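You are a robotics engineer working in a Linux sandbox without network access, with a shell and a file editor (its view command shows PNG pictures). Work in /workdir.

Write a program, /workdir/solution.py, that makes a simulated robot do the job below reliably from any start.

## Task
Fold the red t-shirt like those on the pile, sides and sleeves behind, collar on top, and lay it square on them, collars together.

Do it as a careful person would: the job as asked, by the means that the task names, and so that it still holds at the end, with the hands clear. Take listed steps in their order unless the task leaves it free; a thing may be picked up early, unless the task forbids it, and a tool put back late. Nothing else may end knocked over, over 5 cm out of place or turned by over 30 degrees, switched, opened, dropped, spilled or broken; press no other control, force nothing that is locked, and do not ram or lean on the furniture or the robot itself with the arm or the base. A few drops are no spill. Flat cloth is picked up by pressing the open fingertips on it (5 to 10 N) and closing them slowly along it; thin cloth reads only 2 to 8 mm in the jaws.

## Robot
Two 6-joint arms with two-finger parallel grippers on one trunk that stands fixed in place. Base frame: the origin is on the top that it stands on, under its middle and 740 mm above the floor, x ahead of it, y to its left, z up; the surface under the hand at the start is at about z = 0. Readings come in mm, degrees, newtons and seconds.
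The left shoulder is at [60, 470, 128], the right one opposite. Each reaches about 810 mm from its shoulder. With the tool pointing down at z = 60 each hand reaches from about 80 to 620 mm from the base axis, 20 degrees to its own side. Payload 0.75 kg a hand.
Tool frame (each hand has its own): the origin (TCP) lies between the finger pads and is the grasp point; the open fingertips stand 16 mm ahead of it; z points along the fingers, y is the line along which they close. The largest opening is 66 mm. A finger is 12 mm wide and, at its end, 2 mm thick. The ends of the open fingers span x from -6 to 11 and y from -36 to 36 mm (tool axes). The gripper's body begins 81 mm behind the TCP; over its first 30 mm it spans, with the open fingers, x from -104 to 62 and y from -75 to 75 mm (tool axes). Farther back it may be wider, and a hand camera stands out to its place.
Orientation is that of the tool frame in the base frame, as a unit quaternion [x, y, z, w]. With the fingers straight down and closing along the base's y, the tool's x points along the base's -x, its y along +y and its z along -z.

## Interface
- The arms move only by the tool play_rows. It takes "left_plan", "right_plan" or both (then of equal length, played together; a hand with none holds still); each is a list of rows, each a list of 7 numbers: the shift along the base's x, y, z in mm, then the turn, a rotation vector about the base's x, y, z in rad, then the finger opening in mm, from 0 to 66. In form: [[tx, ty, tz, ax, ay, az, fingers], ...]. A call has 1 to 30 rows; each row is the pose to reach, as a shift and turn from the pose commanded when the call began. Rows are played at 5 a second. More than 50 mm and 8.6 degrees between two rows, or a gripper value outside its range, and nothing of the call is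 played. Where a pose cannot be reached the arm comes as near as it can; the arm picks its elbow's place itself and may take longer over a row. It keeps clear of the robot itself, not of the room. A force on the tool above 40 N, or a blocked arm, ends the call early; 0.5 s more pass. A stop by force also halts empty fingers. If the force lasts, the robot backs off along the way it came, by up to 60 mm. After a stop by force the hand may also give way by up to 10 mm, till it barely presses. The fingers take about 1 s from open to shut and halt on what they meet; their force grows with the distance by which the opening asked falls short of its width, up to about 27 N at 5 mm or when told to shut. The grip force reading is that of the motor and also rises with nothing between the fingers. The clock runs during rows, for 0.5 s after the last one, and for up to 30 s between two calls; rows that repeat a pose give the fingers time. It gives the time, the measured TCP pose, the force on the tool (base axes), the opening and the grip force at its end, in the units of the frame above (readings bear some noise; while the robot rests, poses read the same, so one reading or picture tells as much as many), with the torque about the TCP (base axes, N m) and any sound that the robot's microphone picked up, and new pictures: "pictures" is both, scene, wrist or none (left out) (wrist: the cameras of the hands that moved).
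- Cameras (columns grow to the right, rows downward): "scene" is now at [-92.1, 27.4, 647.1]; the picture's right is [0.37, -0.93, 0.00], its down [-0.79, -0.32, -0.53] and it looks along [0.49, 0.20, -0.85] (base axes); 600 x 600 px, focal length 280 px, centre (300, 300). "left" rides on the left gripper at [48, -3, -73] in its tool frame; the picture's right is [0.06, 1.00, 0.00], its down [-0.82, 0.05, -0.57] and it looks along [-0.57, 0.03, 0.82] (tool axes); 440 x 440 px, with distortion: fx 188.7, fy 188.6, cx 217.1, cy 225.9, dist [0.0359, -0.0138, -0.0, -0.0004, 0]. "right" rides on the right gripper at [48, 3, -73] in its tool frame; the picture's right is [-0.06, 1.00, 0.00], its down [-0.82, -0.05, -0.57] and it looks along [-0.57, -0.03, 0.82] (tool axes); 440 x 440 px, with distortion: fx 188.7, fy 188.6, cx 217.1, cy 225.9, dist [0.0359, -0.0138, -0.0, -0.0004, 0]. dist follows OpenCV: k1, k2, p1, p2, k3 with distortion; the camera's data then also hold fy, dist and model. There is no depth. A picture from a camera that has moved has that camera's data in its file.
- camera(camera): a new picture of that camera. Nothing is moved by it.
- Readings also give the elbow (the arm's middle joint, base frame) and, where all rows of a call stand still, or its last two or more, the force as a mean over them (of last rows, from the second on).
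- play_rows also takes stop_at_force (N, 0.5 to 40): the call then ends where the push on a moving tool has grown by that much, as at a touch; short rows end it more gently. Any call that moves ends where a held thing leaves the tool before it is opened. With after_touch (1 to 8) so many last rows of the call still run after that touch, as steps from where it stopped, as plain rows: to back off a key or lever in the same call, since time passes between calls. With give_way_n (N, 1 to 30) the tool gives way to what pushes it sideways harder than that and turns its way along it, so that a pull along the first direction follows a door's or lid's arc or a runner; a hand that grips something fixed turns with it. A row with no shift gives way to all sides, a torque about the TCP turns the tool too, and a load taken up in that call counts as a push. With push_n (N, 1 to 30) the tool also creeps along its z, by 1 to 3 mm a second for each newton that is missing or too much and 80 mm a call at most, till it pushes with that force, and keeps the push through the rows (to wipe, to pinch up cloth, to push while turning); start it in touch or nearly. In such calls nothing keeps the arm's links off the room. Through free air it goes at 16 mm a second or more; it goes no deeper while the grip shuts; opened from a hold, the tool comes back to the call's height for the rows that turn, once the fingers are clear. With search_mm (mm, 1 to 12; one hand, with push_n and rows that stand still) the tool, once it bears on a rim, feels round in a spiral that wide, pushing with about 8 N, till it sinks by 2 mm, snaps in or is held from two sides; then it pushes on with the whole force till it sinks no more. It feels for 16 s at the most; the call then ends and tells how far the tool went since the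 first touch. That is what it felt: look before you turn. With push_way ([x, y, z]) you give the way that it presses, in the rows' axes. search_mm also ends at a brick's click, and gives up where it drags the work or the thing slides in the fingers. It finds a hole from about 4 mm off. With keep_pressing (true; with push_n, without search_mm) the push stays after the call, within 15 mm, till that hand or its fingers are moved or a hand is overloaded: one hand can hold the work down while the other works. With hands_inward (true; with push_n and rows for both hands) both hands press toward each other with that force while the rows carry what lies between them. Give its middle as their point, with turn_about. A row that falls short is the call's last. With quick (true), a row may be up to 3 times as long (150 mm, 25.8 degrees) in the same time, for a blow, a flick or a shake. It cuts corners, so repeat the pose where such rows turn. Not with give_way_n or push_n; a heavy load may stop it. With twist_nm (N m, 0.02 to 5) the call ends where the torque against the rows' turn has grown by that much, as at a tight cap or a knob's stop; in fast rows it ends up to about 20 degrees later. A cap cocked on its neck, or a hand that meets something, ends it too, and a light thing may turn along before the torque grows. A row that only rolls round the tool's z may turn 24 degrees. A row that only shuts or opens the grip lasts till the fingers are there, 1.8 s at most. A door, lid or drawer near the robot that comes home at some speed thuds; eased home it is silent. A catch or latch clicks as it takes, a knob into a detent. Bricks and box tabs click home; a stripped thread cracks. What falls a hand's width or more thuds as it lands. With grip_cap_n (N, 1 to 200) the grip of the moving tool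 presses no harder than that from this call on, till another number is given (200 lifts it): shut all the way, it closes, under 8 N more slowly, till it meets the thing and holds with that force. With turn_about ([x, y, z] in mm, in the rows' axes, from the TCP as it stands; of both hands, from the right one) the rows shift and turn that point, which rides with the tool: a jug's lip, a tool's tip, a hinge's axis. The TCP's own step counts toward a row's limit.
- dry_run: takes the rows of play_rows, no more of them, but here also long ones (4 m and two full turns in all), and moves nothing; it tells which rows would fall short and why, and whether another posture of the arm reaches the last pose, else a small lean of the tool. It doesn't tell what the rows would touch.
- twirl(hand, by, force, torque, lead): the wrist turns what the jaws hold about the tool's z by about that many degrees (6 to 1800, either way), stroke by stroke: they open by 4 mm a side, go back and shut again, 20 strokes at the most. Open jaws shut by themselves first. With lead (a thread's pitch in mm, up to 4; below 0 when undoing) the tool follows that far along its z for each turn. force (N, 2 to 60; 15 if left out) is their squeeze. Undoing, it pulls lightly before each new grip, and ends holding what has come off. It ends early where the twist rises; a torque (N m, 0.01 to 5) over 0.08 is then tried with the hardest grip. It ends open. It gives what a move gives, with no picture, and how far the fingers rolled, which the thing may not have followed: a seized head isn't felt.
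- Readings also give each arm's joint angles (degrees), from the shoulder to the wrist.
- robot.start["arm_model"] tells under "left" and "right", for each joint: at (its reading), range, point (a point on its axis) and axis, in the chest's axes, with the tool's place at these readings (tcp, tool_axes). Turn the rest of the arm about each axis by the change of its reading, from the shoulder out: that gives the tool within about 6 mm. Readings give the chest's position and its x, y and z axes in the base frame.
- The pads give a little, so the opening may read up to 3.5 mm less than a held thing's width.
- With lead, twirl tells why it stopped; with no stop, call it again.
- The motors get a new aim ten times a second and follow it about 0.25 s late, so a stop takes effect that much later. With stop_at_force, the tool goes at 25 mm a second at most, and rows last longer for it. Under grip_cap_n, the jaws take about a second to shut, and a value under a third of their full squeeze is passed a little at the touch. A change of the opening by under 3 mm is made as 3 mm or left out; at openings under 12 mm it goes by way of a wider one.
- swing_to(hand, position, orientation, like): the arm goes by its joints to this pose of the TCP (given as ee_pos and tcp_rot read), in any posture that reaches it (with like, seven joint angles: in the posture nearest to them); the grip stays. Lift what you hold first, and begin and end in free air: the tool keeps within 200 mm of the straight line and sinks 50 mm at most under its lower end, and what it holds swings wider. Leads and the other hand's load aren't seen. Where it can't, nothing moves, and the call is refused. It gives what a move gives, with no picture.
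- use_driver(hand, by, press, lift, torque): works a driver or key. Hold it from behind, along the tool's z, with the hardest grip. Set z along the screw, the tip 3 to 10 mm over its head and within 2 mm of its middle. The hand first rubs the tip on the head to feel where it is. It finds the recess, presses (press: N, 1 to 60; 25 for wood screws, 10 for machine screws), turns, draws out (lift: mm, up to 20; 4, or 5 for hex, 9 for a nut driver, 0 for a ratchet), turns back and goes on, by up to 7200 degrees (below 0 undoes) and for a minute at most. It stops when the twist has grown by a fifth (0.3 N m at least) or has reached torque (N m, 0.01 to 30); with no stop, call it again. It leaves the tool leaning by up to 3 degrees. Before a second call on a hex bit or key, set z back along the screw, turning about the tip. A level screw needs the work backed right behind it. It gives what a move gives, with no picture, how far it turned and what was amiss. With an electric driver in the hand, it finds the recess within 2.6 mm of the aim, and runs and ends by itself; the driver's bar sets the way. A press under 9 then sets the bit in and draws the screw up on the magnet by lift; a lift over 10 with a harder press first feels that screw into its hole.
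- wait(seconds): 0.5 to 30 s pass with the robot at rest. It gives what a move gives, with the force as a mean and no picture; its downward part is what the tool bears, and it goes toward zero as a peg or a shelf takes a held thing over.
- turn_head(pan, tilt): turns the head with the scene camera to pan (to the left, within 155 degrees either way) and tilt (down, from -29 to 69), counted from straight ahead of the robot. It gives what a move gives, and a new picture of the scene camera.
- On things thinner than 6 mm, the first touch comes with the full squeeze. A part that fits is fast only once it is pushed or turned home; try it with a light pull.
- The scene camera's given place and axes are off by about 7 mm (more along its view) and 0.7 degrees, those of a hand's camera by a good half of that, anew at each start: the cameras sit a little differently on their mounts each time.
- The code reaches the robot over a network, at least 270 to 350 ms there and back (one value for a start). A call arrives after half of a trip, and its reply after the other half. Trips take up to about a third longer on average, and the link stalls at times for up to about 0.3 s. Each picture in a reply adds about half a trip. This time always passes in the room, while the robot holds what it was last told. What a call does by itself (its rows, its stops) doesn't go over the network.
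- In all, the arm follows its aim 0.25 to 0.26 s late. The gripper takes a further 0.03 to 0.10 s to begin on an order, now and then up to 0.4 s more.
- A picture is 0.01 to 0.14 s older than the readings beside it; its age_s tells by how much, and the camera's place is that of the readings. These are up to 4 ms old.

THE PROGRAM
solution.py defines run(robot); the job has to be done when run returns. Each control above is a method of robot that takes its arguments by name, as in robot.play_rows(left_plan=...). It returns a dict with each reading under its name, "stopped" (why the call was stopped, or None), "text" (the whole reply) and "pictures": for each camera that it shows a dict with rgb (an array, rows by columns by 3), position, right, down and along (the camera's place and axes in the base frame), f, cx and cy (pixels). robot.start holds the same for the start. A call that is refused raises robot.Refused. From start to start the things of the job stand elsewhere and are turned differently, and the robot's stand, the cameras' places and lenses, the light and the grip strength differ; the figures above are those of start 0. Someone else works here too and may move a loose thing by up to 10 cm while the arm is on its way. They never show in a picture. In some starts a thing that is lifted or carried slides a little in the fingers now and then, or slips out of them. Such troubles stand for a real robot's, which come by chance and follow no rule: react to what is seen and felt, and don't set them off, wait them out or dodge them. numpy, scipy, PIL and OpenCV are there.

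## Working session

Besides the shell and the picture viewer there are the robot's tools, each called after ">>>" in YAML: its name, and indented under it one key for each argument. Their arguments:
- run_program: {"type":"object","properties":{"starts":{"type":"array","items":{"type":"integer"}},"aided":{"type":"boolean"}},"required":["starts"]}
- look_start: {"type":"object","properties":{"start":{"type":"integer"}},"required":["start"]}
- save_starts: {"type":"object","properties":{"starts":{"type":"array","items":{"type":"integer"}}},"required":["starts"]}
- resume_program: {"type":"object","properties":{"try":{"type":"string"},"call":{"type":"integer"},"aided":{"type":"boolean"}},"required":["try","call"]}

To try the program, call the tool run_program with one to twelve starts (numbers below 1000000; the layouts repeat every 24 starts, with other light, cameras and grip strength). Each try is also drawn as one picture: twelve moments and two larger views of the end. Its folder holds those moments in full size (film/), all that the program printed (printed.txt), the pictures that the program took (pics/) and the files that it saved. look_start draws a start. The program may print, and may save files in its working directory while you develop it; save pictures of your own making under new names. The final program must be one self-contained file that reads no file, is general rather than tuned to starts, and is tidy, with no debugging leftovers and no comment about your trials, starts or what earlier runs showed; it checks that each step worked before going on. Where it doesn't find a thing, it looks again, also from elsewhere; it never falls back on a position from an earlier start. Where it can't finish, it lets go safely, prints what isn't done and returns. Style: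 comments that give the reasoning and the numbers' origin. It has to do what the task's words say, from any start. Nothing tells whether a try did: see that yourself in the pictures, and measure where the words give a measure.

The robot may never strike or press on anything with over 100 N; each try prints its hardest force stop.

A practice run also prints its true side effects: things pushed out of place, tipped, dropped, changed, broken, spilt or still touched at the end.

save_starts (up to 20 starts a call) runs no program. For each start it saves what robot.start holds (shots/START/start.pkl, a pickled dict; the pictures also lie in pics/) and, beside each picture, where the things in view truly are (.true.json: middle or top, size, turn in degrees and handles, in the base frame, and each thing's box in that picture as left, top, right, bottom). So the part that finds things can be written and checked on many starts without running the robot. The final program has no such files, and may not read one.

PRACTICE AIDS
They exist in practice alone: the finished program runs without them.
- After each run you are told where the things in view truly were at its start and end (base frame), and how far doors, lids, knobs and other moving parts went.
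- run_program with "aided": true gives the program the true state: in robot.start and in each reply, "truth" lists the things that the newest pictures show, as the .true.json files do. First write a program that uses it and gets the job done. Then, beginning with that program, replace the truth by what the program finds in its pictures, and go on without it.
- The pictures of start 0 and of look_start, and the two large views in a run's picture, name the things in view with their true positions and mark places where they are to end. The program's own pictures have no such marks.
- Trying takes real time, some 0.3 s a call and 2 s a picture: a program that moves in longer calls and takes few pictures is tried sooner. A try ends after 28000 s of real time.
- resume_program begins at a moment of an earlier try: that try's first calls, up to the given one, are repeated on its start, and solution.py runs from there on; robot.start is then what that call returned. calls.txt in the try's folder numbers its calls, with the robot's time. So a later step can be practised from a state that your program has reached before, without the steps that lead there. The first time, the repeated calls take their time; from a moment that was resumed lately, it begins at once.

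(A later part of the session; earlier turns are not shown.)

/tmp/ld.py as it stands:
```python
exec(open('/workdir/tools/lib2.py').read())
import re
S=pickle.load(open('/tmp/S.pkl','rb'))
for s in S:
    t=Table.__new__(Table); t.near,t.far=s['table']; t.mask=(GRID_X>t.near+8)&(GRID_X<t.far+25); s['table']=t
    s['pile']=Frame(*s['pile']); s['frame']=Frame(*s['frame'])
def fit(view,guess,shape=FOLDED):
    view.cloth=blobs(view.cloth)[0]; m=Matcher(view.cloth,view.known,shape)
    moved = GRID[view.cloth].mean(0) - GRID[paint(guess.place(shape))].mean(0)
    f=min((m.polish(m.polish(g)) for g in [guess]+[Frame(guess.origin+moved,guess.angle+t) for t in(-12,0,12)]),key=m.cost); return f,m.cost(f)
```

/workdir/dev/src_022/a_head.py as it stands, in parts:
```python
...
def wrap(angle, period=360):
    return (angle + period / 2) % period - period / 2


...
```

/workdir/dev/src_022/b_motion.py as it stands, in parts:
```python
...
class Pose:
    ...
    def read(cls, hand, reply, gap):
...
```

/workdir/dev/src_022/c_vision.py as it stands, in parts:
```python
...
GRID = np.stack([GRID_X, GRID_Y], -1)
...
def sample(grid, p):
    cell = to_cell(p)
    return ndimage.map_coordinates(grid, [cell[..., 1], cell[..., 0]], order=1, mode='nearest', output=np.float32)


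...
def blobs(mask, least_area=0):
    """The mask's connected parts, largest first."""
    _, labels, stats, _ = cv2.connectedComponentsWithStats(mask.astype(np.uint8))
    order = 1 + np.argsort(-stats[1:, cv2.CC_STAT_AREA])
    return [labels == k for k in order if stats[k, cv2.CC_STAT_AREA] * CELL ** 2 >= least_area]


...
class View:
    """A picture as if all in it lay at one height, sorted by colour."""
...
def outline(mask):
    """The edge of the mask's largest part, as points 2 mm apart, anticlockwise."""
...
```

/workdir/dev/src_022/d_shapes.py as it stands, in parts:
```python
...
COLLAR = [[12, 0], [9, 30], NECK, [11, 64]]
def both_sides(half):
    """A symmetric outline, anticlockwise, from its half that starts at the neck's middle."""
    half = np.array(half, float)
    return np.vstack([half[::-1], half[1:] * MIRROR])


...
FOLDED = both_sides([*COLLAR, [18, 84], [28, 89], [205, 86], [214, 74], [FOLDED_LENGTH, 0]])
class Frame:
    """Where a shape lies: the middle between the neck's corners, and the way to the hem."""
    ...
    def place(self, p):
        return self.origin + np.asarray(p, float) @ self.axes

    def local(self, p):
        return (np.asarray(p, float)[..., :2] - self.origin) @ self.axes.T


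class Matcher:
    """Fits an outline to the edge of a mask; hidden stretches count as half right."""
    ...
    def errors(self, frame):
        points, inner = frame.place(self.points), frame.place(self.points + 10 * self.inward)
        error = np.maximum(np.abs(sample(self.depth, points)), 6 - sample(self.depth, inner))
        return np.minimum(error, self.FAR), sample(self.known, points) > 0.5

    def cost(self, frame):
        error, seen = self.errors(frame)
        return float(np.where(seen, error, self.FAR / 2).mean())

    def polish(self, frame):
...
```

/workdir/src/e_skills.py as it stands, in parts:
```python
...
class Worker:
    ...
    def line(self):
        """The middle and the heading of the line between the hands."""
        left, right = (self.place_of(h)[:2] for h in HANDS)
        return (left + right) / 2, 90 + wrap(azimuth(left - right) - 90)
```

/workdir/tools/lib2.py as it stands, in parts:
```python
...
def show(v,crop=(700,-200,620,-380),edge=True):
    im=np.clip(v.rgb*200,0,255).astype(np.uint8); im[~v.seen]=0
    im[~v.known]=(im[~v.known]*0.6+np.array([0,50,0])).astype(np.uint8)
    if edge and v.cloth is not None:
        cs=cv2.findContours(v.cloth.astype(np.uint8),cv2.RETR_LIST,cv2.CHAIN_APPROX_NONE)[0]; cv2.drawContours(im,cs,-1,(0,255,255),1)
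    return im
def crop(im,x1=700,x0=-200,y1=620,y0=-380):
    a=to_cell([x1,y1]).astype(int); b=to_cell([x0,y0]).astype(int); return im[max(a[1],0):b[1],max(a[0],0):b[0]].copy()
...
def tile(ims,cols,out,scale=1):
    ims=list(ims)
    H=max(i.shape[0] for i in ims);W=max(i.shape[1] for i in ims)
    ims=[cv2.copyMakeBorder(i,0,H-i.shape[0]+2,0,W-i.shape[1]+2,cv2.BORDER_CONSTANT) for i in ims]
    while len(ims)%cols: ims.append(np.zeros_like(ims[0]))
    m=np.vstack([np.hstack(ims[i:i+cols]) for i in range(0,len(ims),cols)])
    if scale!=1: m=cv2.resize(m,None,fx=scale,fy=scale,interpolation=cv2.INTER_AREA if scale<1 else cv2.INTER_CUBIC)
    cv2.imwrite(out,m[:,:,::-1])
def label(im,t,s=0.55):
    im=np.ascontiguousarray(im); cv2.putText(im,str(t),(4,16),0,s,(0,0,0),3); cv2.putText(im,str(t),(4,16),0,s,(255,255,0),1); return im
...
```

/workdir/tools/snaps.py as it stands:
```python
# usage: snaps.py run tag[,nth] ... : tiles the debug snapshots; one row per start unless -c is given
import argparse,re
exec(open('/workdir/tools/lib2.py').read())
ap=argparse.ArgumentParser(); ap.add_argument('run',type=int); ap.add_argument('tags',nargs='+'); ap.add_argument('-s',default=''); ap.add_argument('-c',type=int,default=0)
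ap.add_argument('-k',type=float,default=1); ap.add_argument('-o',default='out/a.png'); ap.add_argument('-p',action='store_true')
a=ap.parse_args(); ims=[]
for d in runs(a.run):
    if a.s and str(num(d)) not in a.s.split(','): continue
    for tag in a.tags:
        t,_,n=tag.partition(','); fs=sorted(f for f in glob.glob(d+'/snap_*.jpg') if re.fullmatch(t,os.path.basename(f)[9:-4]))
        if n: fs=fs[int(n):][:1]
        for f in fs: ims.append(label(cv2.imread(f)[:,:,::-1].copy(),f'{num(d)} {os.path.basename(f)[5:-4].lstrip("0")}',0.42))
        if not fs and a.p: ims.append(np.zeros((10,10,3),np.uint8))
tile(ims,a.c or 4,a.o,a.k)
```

```bash
cd /workdir; cat > /tmp/cal3.py <<'E'
exec(open('/tmp/ld.py').read())
E=[];ims=[]
for s in S:
    if s['held'] is None: continue
    v=View(s['final'],55,s['table']); f,cost=fit(v,s['pile']); pts=s['pile'].local(outline(v.cloth))-[108.5,0]
    seen=np.c_[pts.min(0),pts.max(0)].ravel()-[-113,107,-90,96]
    h=View(s['held'],55,s['table']); m=Matcher(h.cloth,h.known,FOLDED)
    g=min((m.polish(m.polish(Frame(s['pile'].origin,s['pile'].angle+t))) for t in(-8,0,8)),key=m.cost)
    P=s['pile']; loc=lambda fr:np.r_[P.local(fr.origin),P.local(fr.place([217,0]))[1],wrap(fr.angle-P.angle)]
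    c=P.local(GRID[h.cloth]); 
    print(s['name'].ljust(6),'final',loc(f).round(),'held',loc(g).round(),'hidden %.2f'%(1-m.errors(g)[1].mean()),'seen',seen.round(),'top',round(c[:,0].min()-108.5+113))
    E.append(loc(g)-loc(f))
    im=show(h,edge=False); line(im,g.place(FOLDED),(0,255,0),True); line(im,f.place(FOLDED),(0,0,255),True); a=P.place([108,0]); ims.append(label(cv2.resize(crop(im,a[0]+160,a[0]-160,a[1]+160,a[1]-160),None,fx=1.5,fy=1.5),s['name'],.45))
E=np.array(E); print(E.mean(0).round(1),E.std(0).round(1)); tile(ims,7,'out/a.png')
E
python3 /tmp/cal3.py
```

```text
17/27  final [-9.  6. 19.  3.] held [-13.   7.  20.   3.] hidden 0.28 seen [-12.  -1. -48.   9.] top -12
17/30  final [-1. 21. 38.  5.] held [-18.  11. -32. -11.] hidden 0.33 seen [-22.   3. -12.  26.] top -25
17/32  final [ 13.  37.  -3. -11.] held [ -8.  41. -15. -15.] hidden 0.35 seen [-16.  17. -37.  17.] top -16
17/36  final [-11.   5.  -4.  -2.] held [-16.   9.   0.  -2.] hidden 0.48 seen [-6.  1. -4.  1.] top -7
17/37  final [-13.  28.  12.  -4.] held [-13.  25.  15.  -3.] hidden 0.25 seen [-12.  -1. -29.  19.] top -13
17/43  final [-2. 14. 10. -1.] held [-9. 26. 31.  1.] hidden 0.31 seen [-9.  1.  9. 22.] top -11
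17/45  final [-16.   5.   9.   1.] held [-17.   3.  16.   3.] hidden 0.29 seen [-13. -13.   5.  14.] top -13
17/62  final [-12.  12.  13.   0.] held [-15.   8.  29.   6.] hidden 0.29 seen [-12.  -9.  11.  14.] top -13
17/65  final [-15. -12.  -7.   1.] held [-16. -12.  -5.   2.] hidden 0.25 seen [ -9.   7. -12.   6.] top -9
22/26  final [-2.  8. -1. -2.] held [-9.  4.  8.  1.] hidden 0.27 seen [ -4.   2. -30.  -1.] top -6
22/27  final [-14.  -8.  -1.   2.] held [-16. -22. -26.  -1.] hidden 0.29 seen [-12.   7.  -4. -28.] top -14
22/28  final [  6. -23. -21.   1.] held [-6. 25. 14. -3.] hidden 0.27 seen [-13.   7. -30.  18.] top -11
22/32  final [ 7. -8.  4.  3.] held [-11.   7.   7.  -0.] hidden 0.40 seen [-8.  9. -4. 26.] top -9
22/37  final [ -1.  10. -59. -19.] held [-11.  43.  11.  -9.] hidden 0.29 seen [-10.   1. -31.  33.] top -13
22/39  final [24.  1. -8. -2.] held [ 20.   0. -11.  -3.] hidden 0.30 seen [25. 31. -5. -0.] top 24
22/43  final [ 3.  7.  5. -1.] held [-4. -5. 11.  4.] hidden 0.37 seen [-2.  6.  8.  1.] top -3
22/46  final [-14.  -7.  18.   7.] held [-13. -10.  22.   9.] hidden 0.38 seen [-14.   3.   1.   1.] top -15
22/47  final [19. 34. 25. -2.] held [-6. 22.  3. -5.] hidden 0.44 seen [ -6.  20. -12.  26.] top -6
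22/59  final [11. 15. -2. -5.] held [ 18.  14. -13.  -7.] hidden 0.43 seen [18.  3.  7.  5.] top 20
23/75  final [  9. -20.  -5.   4.] held [-8. -7. 16.  6.] hidden 0.23 seen [ -8.  12. -17.   3.] top -8
23/78  final [ 19. -26.   7.   9.] held [  1. -32.   8.  10.] hidden 0.37 seen [  1.  25. -21.  -1.] top 1
23/80  final [ -8. -16.   5.   6.] held [-19.   5.  19.   4.] hidden 0.28 seen [-12.  -5. -13.   7.] top -13
23/83  final [12. -6.  6.  3.] held [ 9. -7. -0.  2.] hidden 0.45 seen [ 13.  22.  -1. -10.] top 16
23/84  final [-10.   4.  11.   2.] held [-11.  15.  46.   8.] hidden 0.53 seen [-11.  -4.   6.  20.] top -12
23/86  final [-11.  -9.   2.   3.] held [-9. 19. 16. -1.] hidden 0.42 seen [-7.  2. -3. 10.] top -9
23/88  final [  4. -36.   6.  11.] held [ -5. -30.   6.   9.] hidden 0.34 seen [ -2.  11. -27. -21.] top -3
23/89  final [ 10.  -1. -10.  -2.] held [-18.   0.   7.   2.] hidden 0.10 seen [-10.  12.  -9.  18.] top -12
23/91  final [  6. -13.  -7.   2.] held [ 7. 27. -7. -9.] hidden 0.45 seen [  8.   8. -15.  14.] top 7
[-7.9  6.   4.7 -0.3] [ 8.6 15.4 23.3  5. ]
```

View /workdir/out/a.png

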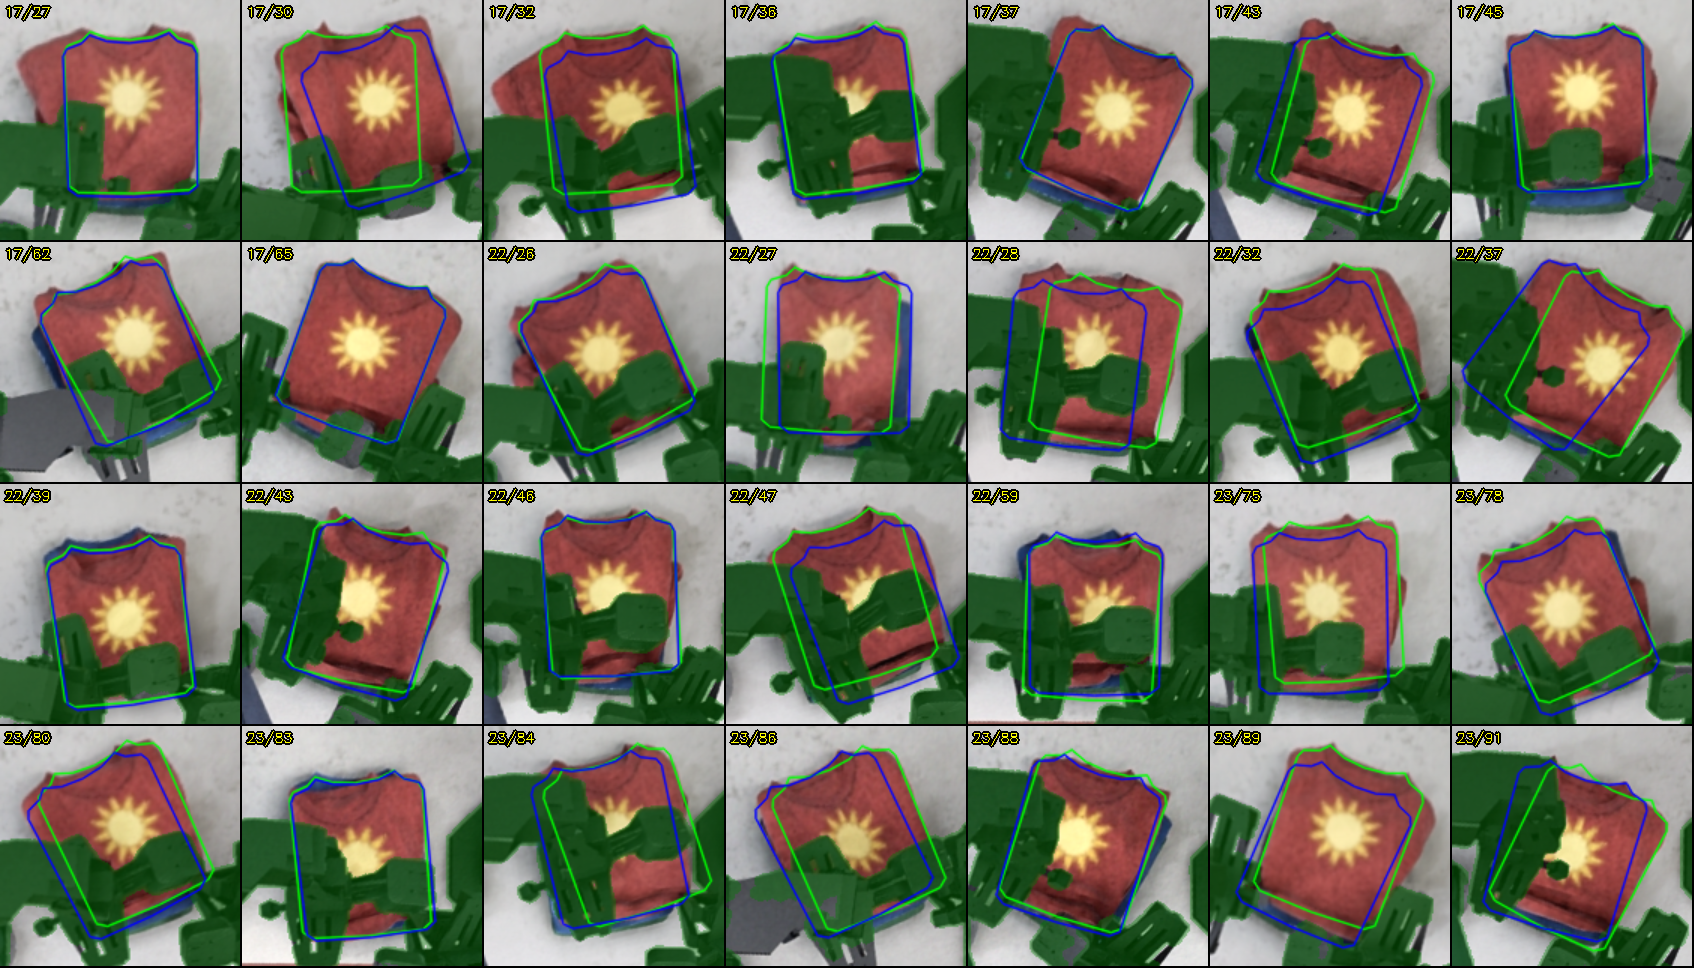

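```bash
cd /workdir; cat > /tmp/cal4.py <<'E'
exec(open('/tmp/ld.py').read())
E=[];LL=[]
for s in S:
    v=View(s['final'],55,s['table']); v.cloth=blobs(v.cloth)[0]; P=s['pile']; pts=P.local(outline(v.cloth))
    ext=re.findall(r'see the half fold .*?(\[\[.*?\]\]) (\[\[.*\]\])',s['log'])[-1]; w=np.array(eval(ext[0],{'nan':np.nan})); e=np.array(eval(ext[1],{'nan':np.nan}))
    L0=(e[1]-e[0])[[0,2]].mean(); W0=w[1,0]-w[0,0]; LL.append([L0,np.ptp(pts[:,0]),int(s['name'][:2])])
    if s['held'] is None: continue
    rows=lambda p,a,b:p[(p[:,0]>p[:,0].min()+a)&(p[:,0]<p[:,0].min()+b)]
    u=rows(pts,0,70); lo=rows(pts,170,300)
    h=View(s['held'],55,s['table']); c=P.local(GRID[h.cloth]); top=rows(c,0,70)
    l,r=top[np.argmin(top[:,1])],top[np.argmax(top[:,1])]
    hid=[sample(h.known,P.place(p+[0,k*4]))<0.5 for p,k in((l,-1),(r,1))]
    print(s['name'].ljust(6),'half %3d x %3d'%(W0,L0),'final len %3d'%np.ptp(pts[:,0]),'all %4d %4d'%(pts[:,1].min(),pts[:,1].max()),'top %4d %4d'%(u[:,1].min(),u[:,1].max()),'fold %4d %4d'%(lo[:,1].min(),lo[:,1].max()),'held %4d %4d'%(l[1],r[1]),np.array(hid).astype(int),'gain',round(np.ptp(u[:,1])-W0))
LL=np.array(LL); print(np.polyfit(LL[:,0],LL[:,1],1),(LL[:,1]-LL[:,0]).mean(),(LL[:,1]-LL[:,0]).std(),LL[:,1].std(),LL[:,0].mean(),(LL[:,1]-LL[:,0])[LL[:,2]==23])
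E
python3 /tmp/cal4.py
```

```text
Traceback (most recent call last):
  File "/tmp/cal4.py", line 12, in <module>
    hid=[sample(h.known,P.place(p+[0,k*4]))<0.5 for p,k in((l,-1),(r,1))]
         ~~~~~~^^^^^^^^^^^^^^^^^^^^^^^^^^^^
  File "/workdir/src/c_vision.py", line 20, in sample
    return ndimage.map_coordinates(grid, [cell[..., 1], cell[..., 0]], order=1, mode='nearest', output=np.float32)
           ~~~~~~~~~~~~~~~~~~~~~~~^^^^^^^^^^^^^^^^^^^^^^^^^^^^^^^^^^^^^^^^^^^^^^^^^^^^^^^^^^^^^^^^^^^^^^^^^^^^^^^^
RuntimeError: input and output rank must be > 0
```

```bash
cd /workdir; sed -i 's/sample(h.known,P.place(p+\[0,k\*4\]))<0.5/sample(h.known,P.place([p+[0,k*4]]))[0]<0.5/' /tmp/cal4.py; python3 /tmp/cal4.py
```

```text
17/27  half 172 x 231 final len 231 all -137  104 top -137   98 fold  -99  100 held -137   98 [0 0] gain 65
17/30  half 164 x 223 final len 244 all -102  121 top  -95  112 fold  -87  115 held  -92  115 [0 0] gain 44
17/32  half 181 x 225 final len 252 all -127  113 top -127  110 fold -102  100 held -128  112 [0 0] gain 57
17/36  half 156 x 210 final len 226 all  -94   96 top  -89   96 fold  -89   83 held  -79   97 [1 0] gain 31
17/37  half 176 x 221 final len 231 all -118  114 top  -83  110 fold  -98  100 held  -84  110 [0 0] gain 19
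17/43  half 166 x 219 final len 230 all  -80  118 top  -79  117 fold  -75  109 held  -73  116 [0 0] gain 30
17/45  half 156 x 223 final len 219 all  -84  109 top  -84  108 fold  -78   88 held  -84  108 [0 0] gain 37
17/62  half 186 x 216 final len 223 all  -78  110 top  -78  105 fold  -73  108 held  -78  108 [0 0] gain -2
17/65  half 181 x 222 final len 236 all -101  101 top -101  101 fold  -95   83 held -102  101 [0 0] gain 22
22/26  half 167 x 204 final len 226 all -119   94 top -110   94 fold -100   86 held -109   94 [0 0] gain 38
22/27  half 163 x 230 final len 239 all  -94   67 top  -94   63 fold  -87   61 held  -93   63 [0 0] gain -5
22/28  half 173 x 227 final len 239 all -120  113 top -110  113 fold -107   98 held -104  112 [0 0] gain 51
22/32  half 176 x 221 final len 237 all  -93  121 top  -87  117 fold  -88  107 held  -84  118 [0 0] gain 29
22/37  half 173 x 212 final len 230 all -120  128 top -102  125 fold -105  106 held  -90  124 [0 1] gain 55
22/39  half 159 x 219 final len 226 all  -94   95 top  -91   95 fold  -94   76 held  -92   96 [0 0] gain 28
22/43  half 154 x 216 final len 227 all  -81   97 top  -80   88 fold  -78   86 held  -79   88 [1 0] gain 15
22/46  half 153 x 219 final len 237 all  -89   97 top  -89   93 fold  -72   82 held  -89   94 [0 0] gain 30
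22/47  half 181 x 222 final len 246 all -102  122 top -101  120 fold  -87  109 held  -77  122 [1 0] gain 40
22/59  half 169 x 196 final len 205 all  -83  100 top  -77  100 fold  -83   75 held  -78  100 [0 0] gain 9
23/75  half 171 x 222 final len 240 all -107   98 top -107   85 fold  -96   82 held -108   85 [0 0] gain 21
23/78  half 147 x 205 final len 243 all -110   95 top -110   69 fold  -89   87 held -111   68 [0 0] gain 33
23/80  half 183 x 217 final len 226 all -102  103 top -102  102 fold  -90   96 held -103  102 [0 0] gain 22
23/83  half 165 x 210 final len 228 all  -90   85 top  -90   85 fold  -84   70 held  -92   84 [0 0] gain 12
23/84  half 172 x 214 final len 226 all  -84  116 top  -84  110 fold  -78  104 held  -63  111 [1 0] gain 23
23/86  half 171 x 217 final len 229 all  -93  106 top  -91  106 fold  -87  100 held  -89  108 [0 0] gain 27
23/88  half 168 x 216 final len 233 all -117   74 top -117   70 fold  -91   74 held -117   71 [0 0] gain 20
23/89  half 184 x 232 final len 242 all  -98  113 top  -95  113 fold  -98   86 held  -95  114 [0 0] gain 25
23/91  half 183 x 211 final len 219 all -105  110 top -105  110 fold  -94   87 held  -63  110 [0 0] gain 32
[ 0.77225605 63.13058525] 13.913664948573453 7.511222355252598 9.389153117429824 216.10638297872342 [17.55443848 38.91518856  9.23184508 18.83389451 12.99416681 12.40324333
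 17.1691396   9.89168004  8.3102963 ]
```

```bash
cd /workdir; cat > /tmp/cal5.py <<'E'
exec(open('/tmp/ld.py').read())
for s in S:
    v=View(s['final'],55,s['table']); v.cloth=blobs(v.cloth)[0]; P=s['pile']; o=outline(v.cloth); pts=P.local(o)
    hull=cv2.convexHull(o.astype(np.float32)); d=np.array([cv2.pointPolygonTest(hull,tuple(map(float,p)),True) for p in o])
    body=pts[:,0]>pts[:,0].min()+25
    L=d[body&(pts[:,1]<-55)&(pts[:,0]<190)].max(); R=d[body&(pts[:,1]>55)&(pts[:,0]<190)].max(); B=d[pts[:,0]>=190].max()
    out=''
    if s['blue']:
        tp=Frame(s['blue']['centre'][:2],s['blue']['yaw']-90); oc=np.array(s['red']['own_corners']); c=tp.local(np.array(s['red']['corners']))
        out=str(np.c_[tp.local(oc),oc[:,2]].round().astype(int).tolist())+' corners across %d %d'%(c[:,1].min(),c[:,1].max())
    print(s['name'].ljust(6),'notch L %2d R %2d B %2d'%(L,R,B),out)
E
python3 /tmp/cal5.py; python3 tools/snaps.py 23 'wrist' -c 5 -k 0.8
```

```text
15/3   notch L  2 R  7 B  1 [[-66, -40, 43], [-58, 31, 56], [-38, -56, 70], [-12, 26, 60]] corners across -96 86
15/6   notch L  5 R  4 B  4 [[-50, -93, 48], [-49, 31, 52], [-73, -40, 54], [-46, 48, 44]] corners across -96 85
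15/8   notch L  7 R  1 B  0 [[-73, -83, 43], [-62, 42, 51], [-61, -44, 62], [-32, 25, 50]] corners across -91 85
15/12  notch L  6 R  6 B  1 [[-51, -64, 52], [-46, 24, 46], [-83, -42, 51], [-50, -31, 51]] corners across -88 75
15/15  notch L  1 R  3 B  2 [[-67, -48, 49], [-68, 17, 51], [-49, -43, 63], [-16, 54, 63]] corners across -93 93
15/16  notch L  3 R  2 B  1 [[-63, -44, 47], [-62, 21, 46], [-60, -61, 63], [-34, 56, 62]] corners across -83 90
15/19  notch L  8 R 11 B  1 [[-59, -54, 48], [-53, 43, 48], [-43, -12, 54], [-7, 28, 51]] corners across -85 92
15/22  notch L  5 R  6 B  5 [[-82, -41, 46], [-69, 39, 45], [-98, -23, 47], [-46, 67, 51]] corners across -95 99
15/25  notch L  4 R  3 B  3 [[-75, -29, 49], [-58, 27, 56], [-36, -36, 67], [-8, 5, 47]] corners across -90 95
16/24  notch L  2 R  4 B  1 [[-60, -75, 52], [-65, 39, 48], [-51, -45, 59], [-67, 26, 44]] corners across -100 90
16/29  notch L  2 R 10 B  1 [[-68, -63, 47], [-42, 42, 57], [-70, -54, 60], [-31, 42, 61]] corners across -96 89
16/31  notch L  5 R  3 B  4 [[-40, -38, 46], [-68, 32, 46], [-75, -21, 43], [-22, 46, 53]] corners across -102 90
16/33  notch L  4 R  5 B  1 [[-69, -43, 44], [-88, 39, 46], [-66, -57, 54], [-28, 49, 59]] corners across -101 85
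16/34  notch L  5 R  4 B  1 [[-63, -57, 47], [-51, 76, 47], [-86, -29, 44], [-39, 47, 50]] corners across -101 100
16/35  notch L  5 R  4 B  2 [[-75, -62, 52], [-77, 22, 51], [-76, -26, 49], [-37, 17, 49]] corners across -83 101
16/38  notch L 12 R  5 B  0 [[-79, -62, 51], [-46, 10, 52], [-63, -25, 55], [-19, 10, 60]] corners across -77 111
16/41  notch L  2 R  6 B  1 [[-68, -53, 47], [-63, 54, 51], [-80, -33, 46], [-45, 39, 52]] corners across -111 91
16/42  notch L  4 R 11 B  2 [[-56, -35, 45], [-49, 27, 47], [-66, -40, 55], [-51, -6, 43]] corners across -87 97
16/44  notch L  2 R  1 B  0 [[-63, -38, 44], [-64, 60, 47], [-66, -32, 57], [-23, 47, 55]] corners across -75 104
17/27  notch L  8 R  2 B  1 [[-62, -95, 33], [-60, 56, 48], [-69, -41, 54], [-77, -53, 43]] corners across -134 92
17/30  notch L 10 R 12 B  2 [[-57, -89, 46], [-17, 97, 23], [-96, 24, 43], [-76, -12, 43]] corners across -94 122
17/32  notch L  6 R  7 B  6 [[-54, -96, 47], [-17, 60, 48], [-45, -25, 45], [-82, -52, 43]] corners across -124 107
17/36  notch L  7 R  4 B  1 [[-64, -52, 50], [-73, 48, 49], [-63, -56, 58], [-26, 28, 59]] corners across -87 93
17/37  notch L 21 R  1 B  0 [[-31, -105, 2], [-60, 59, 43], [-74, -19, 59], [-59, -38, 43]] corners across -80 114
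17/43  notch L  5 R  1 B  2 [[-61, -41, 47], [-43, 115, 8], [-92, 36, 47], [-53, -1, 52]] corners across -78 126
17/45  notch L  3 R  5 B  1 [[-74, -52, 46], [-75, 69, 46], [-96, -35, 53], [-63, 55, 49]] corners across -84 90
17/62  notch L  2 R  6 B  0 [[-86, -28, 50], [-74, 66, 48], [-95, 3, 43], [-10, 33, 65]] corners across -77 112
17/65  notch L  4 R  7 B  1 [[-61, -37, 45], [-21, 44, 49], [-73, -32, 47], [-39, 39, 43]] corners across -102 94
22/26  notch L 15 R  6 B  0 [[-57, -109, 37], [-61, 44, 46], [-68, -40, 47], [-12, 26, 50]] corners across -92 93
22/27  notch L  1 R  5 B  4 [[-44, -55, 46], [-46, 18, 50], [-65, -76, 56], [-23, 16, 52]] corners across -81 62
22/28  notch L 12 R  3 B  2 [[-58, -119, 23], [-43, 86, 44], [-63, -2, 59], [-42, -15, 44]] corners across -103 116
22/32  notch L  9 R  1 B  1 [[-48, -71, 48], [-58, 95, 34], [-74, 2, 51], [-14, -16, 51]] corners across -83 122
22/37  notch L 12 R  2 B  3 [[-54, -90, 15], [-61, 83, 52], [-80, -15, 46], [-62, -51, 43]] corners across -88 118
22/39  notch L  7 R  2 B  3 [[-22, -33, 47], [-39, 14, 43], [-45, -34, 45], [5, 14, 53]] corners across -93 96
22/43  notch L  1 R  6 B  1 [[-47, -33, 58], [-46, 51, 47], [-56, -44, 62], [-39, -9, 55]] corners across -78 85
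22/46  notch L  3 R  9 B  6 [[-63, -63, 45], [-70, 38, 48], [-62, -60, 53], [-48, 9, 54]] corners across -88 78
22/47  notch L 12 R  2 B  3 [[-50, -102, 55], [-42, 62, 46], [-62, -20, 50], [-18, 27, 56]] corners across -75 106
22/59  notch L  3 R  3 B  7 [[-59, -41, 45], [-62, 37, 43], [-50, -36, 65], [-13, 53, 70]] corners across -87 101
23/75  notch L  2 R 10 B  2 [[-50, -86, 44], [-59, 48, 43], [-66, -45, 52], [-30, 6, 48]] corners across -86 78
23/78  notch L  3 R 13 B  5 [[-29, -88, 48], [-10, 19, 56], [-46, -65, 51], [-15, -25, 48]] corners across -102 83
23/80  notch L  8 R  1 B  1 [[-58, -49, 47], [-79, 53, 49], [-72, -43, 54], [-43, 16, 49]] corners across -107 84
23/83  notch L  3 R  3 B  4 [[-43, -50, 43], [-62, 21, 51], [-50, -55, 53], [18, 30, 56]] corners across -95 69
23/84  notch L  4 R  4 B  1 [[-68, -37, 49], [-59, 134, 5], [-97, 0, 49], [-45, 48, 47]] corners across -88 120
23/86  notch L  2 R  3 B  1 [[-77, -71, 45], [-74, 61, 46], [-62, -27, 60], [-43, -35, 54]] corners across -92 99
23/88  notch L  3 R  3 B  2 [[-41, -58, 47], [-56, 21, 45], [-56, -67, 53], [-24, -14, 53]] corners across -123 68
23/89  notch L  6 R  3 B  1 [[-53, -43, 50], [-42, 67, 44], [-71, -22, 46], [-40, 32, 43]] corners across -96 102
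23/91  notch L  5 R  5 B  1 
```

View /workdir/out/a.png

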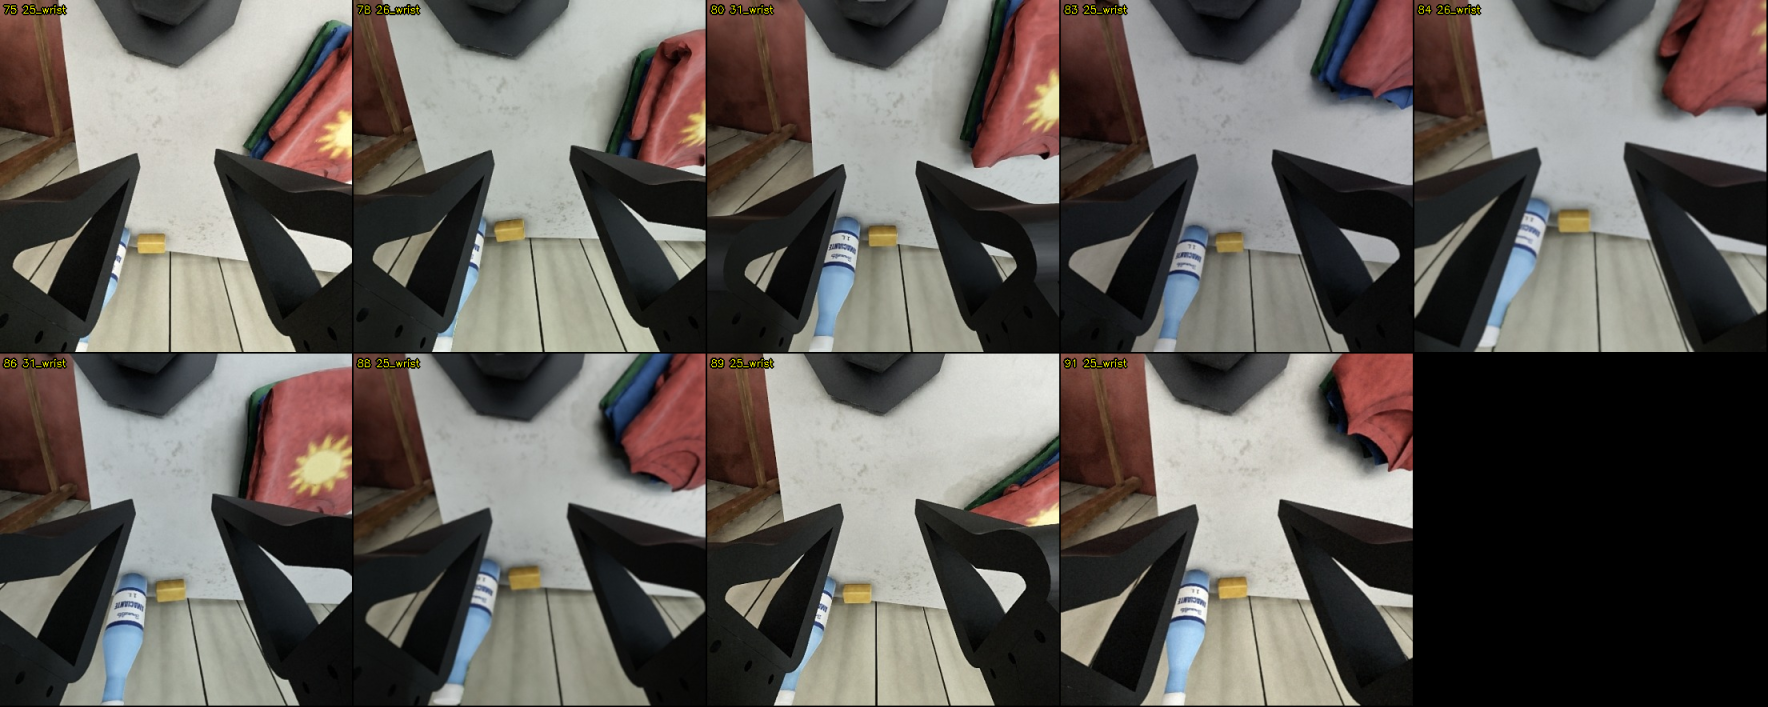

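```bash
cd /workdir; cat > /tmp/cal6.py <<'E'
exec(open('/tmp/ld.py').read())
E=[]
NECKLINE=both_sides(COLLAR)
for s in S:
    if not s['blue']: continue
    v=View(s['final'],58,s['table']); v.cloth=blobs(v.cloth)[0]; P=s['pile']; pts=P.local(outline(v.cloth))
    tp=Frame(s['blue']['centre'][:2],s['blue']['yaw']-90); n=tp.local(np.array(s['red']['neck']))
    top=pts[pts[:,0]<pts[:,0].min()+70,1]; mid=(top.min()+top.max())/2; low=pts[pts[:,0]>170,1]; mid2=(low.min()+low.max())/2
    w=View(s['final'],72,s['table']); y=w.yellow&w.cloth; sun=P.local(GRID[y].mean(0)) if y.any() else np.zeros(2)
    m=Matcher(v.cloth,v.known,NECKLINE)
    f=min((m.polish(Frame(P.place([pts[:,0].min(),mid+o]),P.angle+t)) for o in(-24,-8,8,24) for t in(-6,6)),key=m.cost)
    c=P.local(f.place([12,0]))[1]
    pred=sun[1]+(sun[1]-mid2)*0.7
    print(s['name'].ljust(6),'true %4d'%n[1],'z',s['red']['neck'][2],'collar %4d cost %.1f'%(c,m.cost(f)),'sun %4d pred %4d'%(sun[1],pred),'mid %4d %4d'%(mid,mid2),'| true off %4d seen off %4d sun off %4d'%(n[1]-mid,c-mid,sun[1]-(mid+mid2)/2),'sun down %d'%(sun[0]-pts[:,0].min()))
    E.append([c-n[1],sun[1]-n[1],pred-n[1],sun[1]-(mid+mid2)/2-(n[1]-mid)])
E=np.array(E); print(np.median(E,0),E.std(0),1.48*np.median(np.abs(E-np.median(E,0)),0))
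E
python3 /tmp/cal6.py
```

```text
15/3   true  -37 z 43.0 collar  -33 cost 1.3 sun  -21 pred  -41 mid   -3    6 | true off  -34 seen off  -30 sun off  -23 sun down 105
15/6   true  -18 z 43.0 collar  -36 cost 0.8 sun  -16 pred  -28 mid  -14    0 | true off   -4 seen off  -22 sun off   -9 sun down 110
15/8   true  -15 z 43.0 collar  -15 cost 0.9 sun   -3 pred   -8 mid    4    3 | true off  -19 seen off  -19 sun off   -7 sun down 118
15/12  true  -42 z 33.0 collar  -41 cost 1.5 sun  -31 pred  -50 mid   -7   -4 | true off  -34 seen off  -34 sun off  -25 sun down 105
15/15  true  -16 z 43.0 collar  -16 cost 0.7 sun   -6 pred   -8 mid    1   -2 | true off  -17 seen off  -17 sun off   -5 sun down 111
15/16  true   -6 z 43.0 collar   -6 cost 0.8 sun    0 pred    3 mid    0   -3 | true off   -7 seen off   -7 sun off    1 sun down 104
15/19  true  -21 z 43.0 collar  -20 cost 0.7 sun  -21 pred  -32 mid   -2   -5 | true off  -18 seen off  -17 sun off  -16 sun down 112
15/22  true  -18 z 30.0 collar  -20 cost 1.4 sun   -1 pred  -13 mid    5   15 | true off  -23 seen off  -25 sun off  -11 sun down 103
15/25  true   -8 z 44.0 collar   -3 cost 1.4 sun   -6 pred   -8 mid    5   -1 | true off  -13 seen off   -8 sun off   -7 sun down 103
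16/24  true   -6 z 32.0 collar   -5 cost 1.3 sun    0 pred    3 mid   -4   -7 | true off   -2 seen off   -1 sun off    5 sun down 97
16/29  true   -8 z 38.0 collar   -7 cost 1.1 sun   -5 pred   -4 mid   -3   -5 | true off   -4 seen off   -4 sun off    0 sun down 104
16/31  true  -17 z 43.0 collar  -24 cost 0.4 sun   -1 pred   -8 mid   -2    7 | true off  -15 seen off  -22 sun off   -4 sun down 115
16/33  true  -23 z 35.0 collar  -20 cost 1.8 sun   -9 pred  -19 mid   -2    5 | true off  -20 seen off  -17 sun off  -10 sun down 96
16/34  true  -25 z 38.0 collar  -30 cost 0.8 sun   -6 pred  -14 mid    1    5 | true off  -27 seen off  -31 sun off   -9 sun down 111
16/35  true   -8 z 39.0 collar  -10 cost 0.9 sun    4 pred    4 mid    9    4 | true off  -18 seen off  -20 sun off   -2 sun down 115
16/38  true    5 z 35.0 collar   -1 cost 1.3 sun    6 pred   12 mid    4   -1 | true off    0 seen off   -5 sun off    5 sun down 107
16/41  true  -26 z 35.0 collar    1 cost 2.0 sun  -12 pred  -22 mid   -6    2 | true off  -19 seen off    8 sun off   -9 sun down 100
16/42  true    0 z 39.0 collar   -8 cost 1.2 sun   -2 pred   -6 mid    9    4 | true off   -9 seen off  -17 sun off   -8 sun down 104
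16/44  true   13 z 43.0 collar   13 cost 1.0 sun   28 pred   35 mid   19   18 | true off   -6 seen off   -5 sun off    9 sun down 123
17/27  true   -6 z 20.0 collar   -7 cost 1.5 sun    3 pred    3 mid  -19    3 | true off   13 seen off   12 sun off   11 sun down 98
17/30  true   28 z 26.0 collar   40 cost 2.1 sun   20 pred   23 mid    8   16 | true off   20 seen off   32 sun off    8 sun down 115
17/32  true   39 z 43.0 collar   31 cost 1.8 sun   19 pred   33 mid   -9    0 | true off   48 seen off   40 sun off   24 sun down 123
17/36  true   -6 z 38.0 collar   -9 cost 1.4 sun   -2 pred   -1 mid    1   -3 | true off   -8 seen off  -11 sun off   -1 sun down 105
17/37  true   25 z 34.0 collar   22 cost 1.5 sun   21 pred   35 mid   12    0 | true off   13 seen off    9 sun off   14 sun down 105
17/43  true    7 z 33.0 collar    6 cost 1.5 sun   16 pred   16 mid   17   14 | true off  -10 seen off  -11 sun off    0 sun down 106
17/45  true    4 z 21.0 collar    4 cost 1.1 sun    7 pred    9 mid   11    3 | true off   -7 seen off   -7 sun off    0 sun down 90
17/62  true    6 z 31.0 collar   -3 cost 2.2 sun   19 pred   22 mid   11   14 | true off   -5 seen off  -15 sun off    6 sun down 102
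17/65  true  -14 z 38.0 collar   -7 cost 1.2 sun   -9 pred  -12 mid    0   -5 | true off  -14 seen off   -7 sun off   -6 sun down 107
22/26  true  -16 z 41.0 collar  -24 cost 1.8 sun   -9 pred  -11 mid  -10   -6 | true off   -6 seen off  -14 sun off   -1 sun down 107
22/27  true  -24 z 35.0 collar   -2 cost 1.6 sun  -17 pred  -20 mid  -16  -13 | true off   -7 seen off   13 sun off   -2 sun down 102
22/28  true   -7 z 36.0 collar   -9 cost 1.5 sun   -9 pred  -10 mid   -2   -7 | true off   -4 seen off   -7 sun off   -4 sun down 110
22/32  true   -1 z 43.0 collar   -1 cost 0.8 sun    8 pred    7 mid   13    8 | true off  -14 seen off  -14 sun off   -2 sun down 114
22/37  true   41 z 39.0 collar   34 cost 2.3 sun   33 pred   56 mid   11    0 | true off   29 seen off   22 sun off   27 sun down 114
22/39  true  -10 z 43.0 collar  -10 cost 0.7 sun   -4 pred    0 mid    1   -9 | true off  -12 seen off  -12 sun off    0 sun down 110
22/43  true  -20 z 43.0 collar  -21 cost 0.8 sun  -11 pred  -22 mid    3    3 | true off  -24 seen off  -25 sun off  -15 sun down 107
22/46  true  -20 z 42.0 collar  -20 cost 1.0 sun   -4 pred   -9 mid    1    3 | true off  -21 seen off  -22 sun off   -6 sun down 113
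22/47  true   18 z 43.0 collar   18 cost 0.5 sun   22 pred   31 mid    8    9 | true off   10 seen off   10 sun off   13 sun down 123
22/59  true    3 z 43.0 collar    4 cost 2.3 sun    4 pred    9 mid   10   -2 | true off   -6 seen off   -6 sun off    0 sun down 103
23/75  true  -30 z 43.0 collar  -32 cost 1.3 sun  -16 pred  -22 mid  -11   -7 | true off  -19 seen off  -21 sun off   -6 sun down 117
23/78  true  -47 z 43.0 collar  -48 cost 0.8 sun  -23 pred  -39 mid  -21   -1 | true off  -26 seen off  -26 sun off  -12 sun down 116
23/80  true   -4 z 28.0 collar  -10 cost 1.6 sun    6 pred   11 mid   -1    0 | true off   -3 seen off   -9 sun off    7 sun down 103
23/83  true  -40 z 43.0 collar  -33 cost 0.6 sun  -17 pred  -25 mid   -3   -6 | true off  -36 seen off  -29 sun off  -12 sun down 115
23/84  true   11 z 30.0 collar    7 cost 1.6 sun    9 pred    7 mid   12   11 | true off    0 seen off   -5 sun off   -2 sun down 104
23/86  true   -7 z 43.0 collar  -11 cost 0.8 sun   -2 pred   -6 mid    5    3 | true off  -13 seen off  -17 sun off   -7 sun down 114
23/88  true  -48 z 43.0 collar  -44 cost 2.4 sun  -27 pred  -40 mid  -24   -8 | true off  -24 seen off  -20 sun off  -11 sun down 114
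23/89  true    3 z 43.0 collar    4 cost 1.0 sun    0 pred    6 mid    9   -8 | true off   -6 seen off   -4 sun off    0 sun down 111
[-0.28706617  6.83539932  6.6690027   8.42638811] [7.19169718 8.66082188 7.34714978 7.92752294] [3.55868596 8.66760527 5.29209912 5.45425024]
```

```bash
cd /workdir; grep -E 'see the|pinched|flap|slid|SETBACK|laid' runs/023_start93/log.txt | head -16 | cut -c1-250; python3 tools/snaps.py 23 'the_first_side' 'the_second_side' -s 93,83,86 -c 5 -k 1.1
```

```text
 14.8 #4 pinched real 86 l [130. 253.   2.] F[-1.  2. 10.] w3.0/7.7
 34.1 #8 pinched real 283 r [399.  96.   9.] F[-2. -1.  8.] w3.5/7.2
 48.6 #13 pinched real 451 r [237. 108.   7.] F[ 0. -1. 10.] w3.5/33.5
 69.3 #18 pinched real 667 l [451. 173.   2.] F[ 3. -1. 10.] w3.9/6.7
 79.5 #21 laid 393 real 768 l [267. 436.  13.] F[-5. -1. -1.] w3.7/5.5 r [220.  46.  13.] F[0. 2. 4.] w3.0/33.0 [[423, 14, 2], [271, 32, 18], [366, 358, 12], [517, 302, 1]] [322.0, 450.0, 2.0] 24.0
 83.6 #23 see the first side [336. 463.] -96 from [349. 462.] -100 2.9 [[-78.0, -77.0, -77.0, -77.0, -78.0], [180.0, 238.0, 159.0, 160.0, 156.0]] [[13.0, 15.0, 7.0], [440.0, 436.0, 431.0]]
 91.5 #25 pinched real 816 r [427.  43.   8.] F[2. 4. 8.] w2.3/33.1
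 95.8 #27 pinched real 870 l [550. 322.   3.] F[-3.  1.  8.] w2.3/33.5
100.1 #29 flap real 926 l [329. 345.  33.] F[-0. -1.  4.] w2.1/32.6 r [320.  40.  17.] F[ -2. -15.   1.] w2.3/33.1 [[305, 26, 24], [271, 37, 18], [380, 354, 11], [319, 331, 31]] [338.0, 447.0, 2.0] 52.0
105.2 #31 see the second side [355. 455.] -95 from [349. 461.] -96 5.5 [[-89.0, -89.0, -92.0, -97.0, -103.0], [88.0, 85.0, 78.0, 76.0, 69.0]] [[5.0, 16.0, 22.0], [434.0, 435.0, 434.0]]
105.2 #31 SETBACK the second side did not come out right
120.4 #35 pinched real 1032 l [233.  45.   3.] F[ 1. -1. 10.] w4.8/8.6
140.6 #39 pinched real 1222 r [437. 164.  17.] F[-1. -1.  9.] w4.4/10.1
160.6 #44 pinched real 1403 l [370. 283.   2.] F[-3.  1.  9.] w2.8/15.8
176.7 #49 pinched real 1558 r [236.  89.   6.] F[ 1. -1.  9.] w2.8/33.4
196.4 #54 pinched real 1703 l [326. 292.   2.] F[-1.  1. 10.] w5.3/5.2
```

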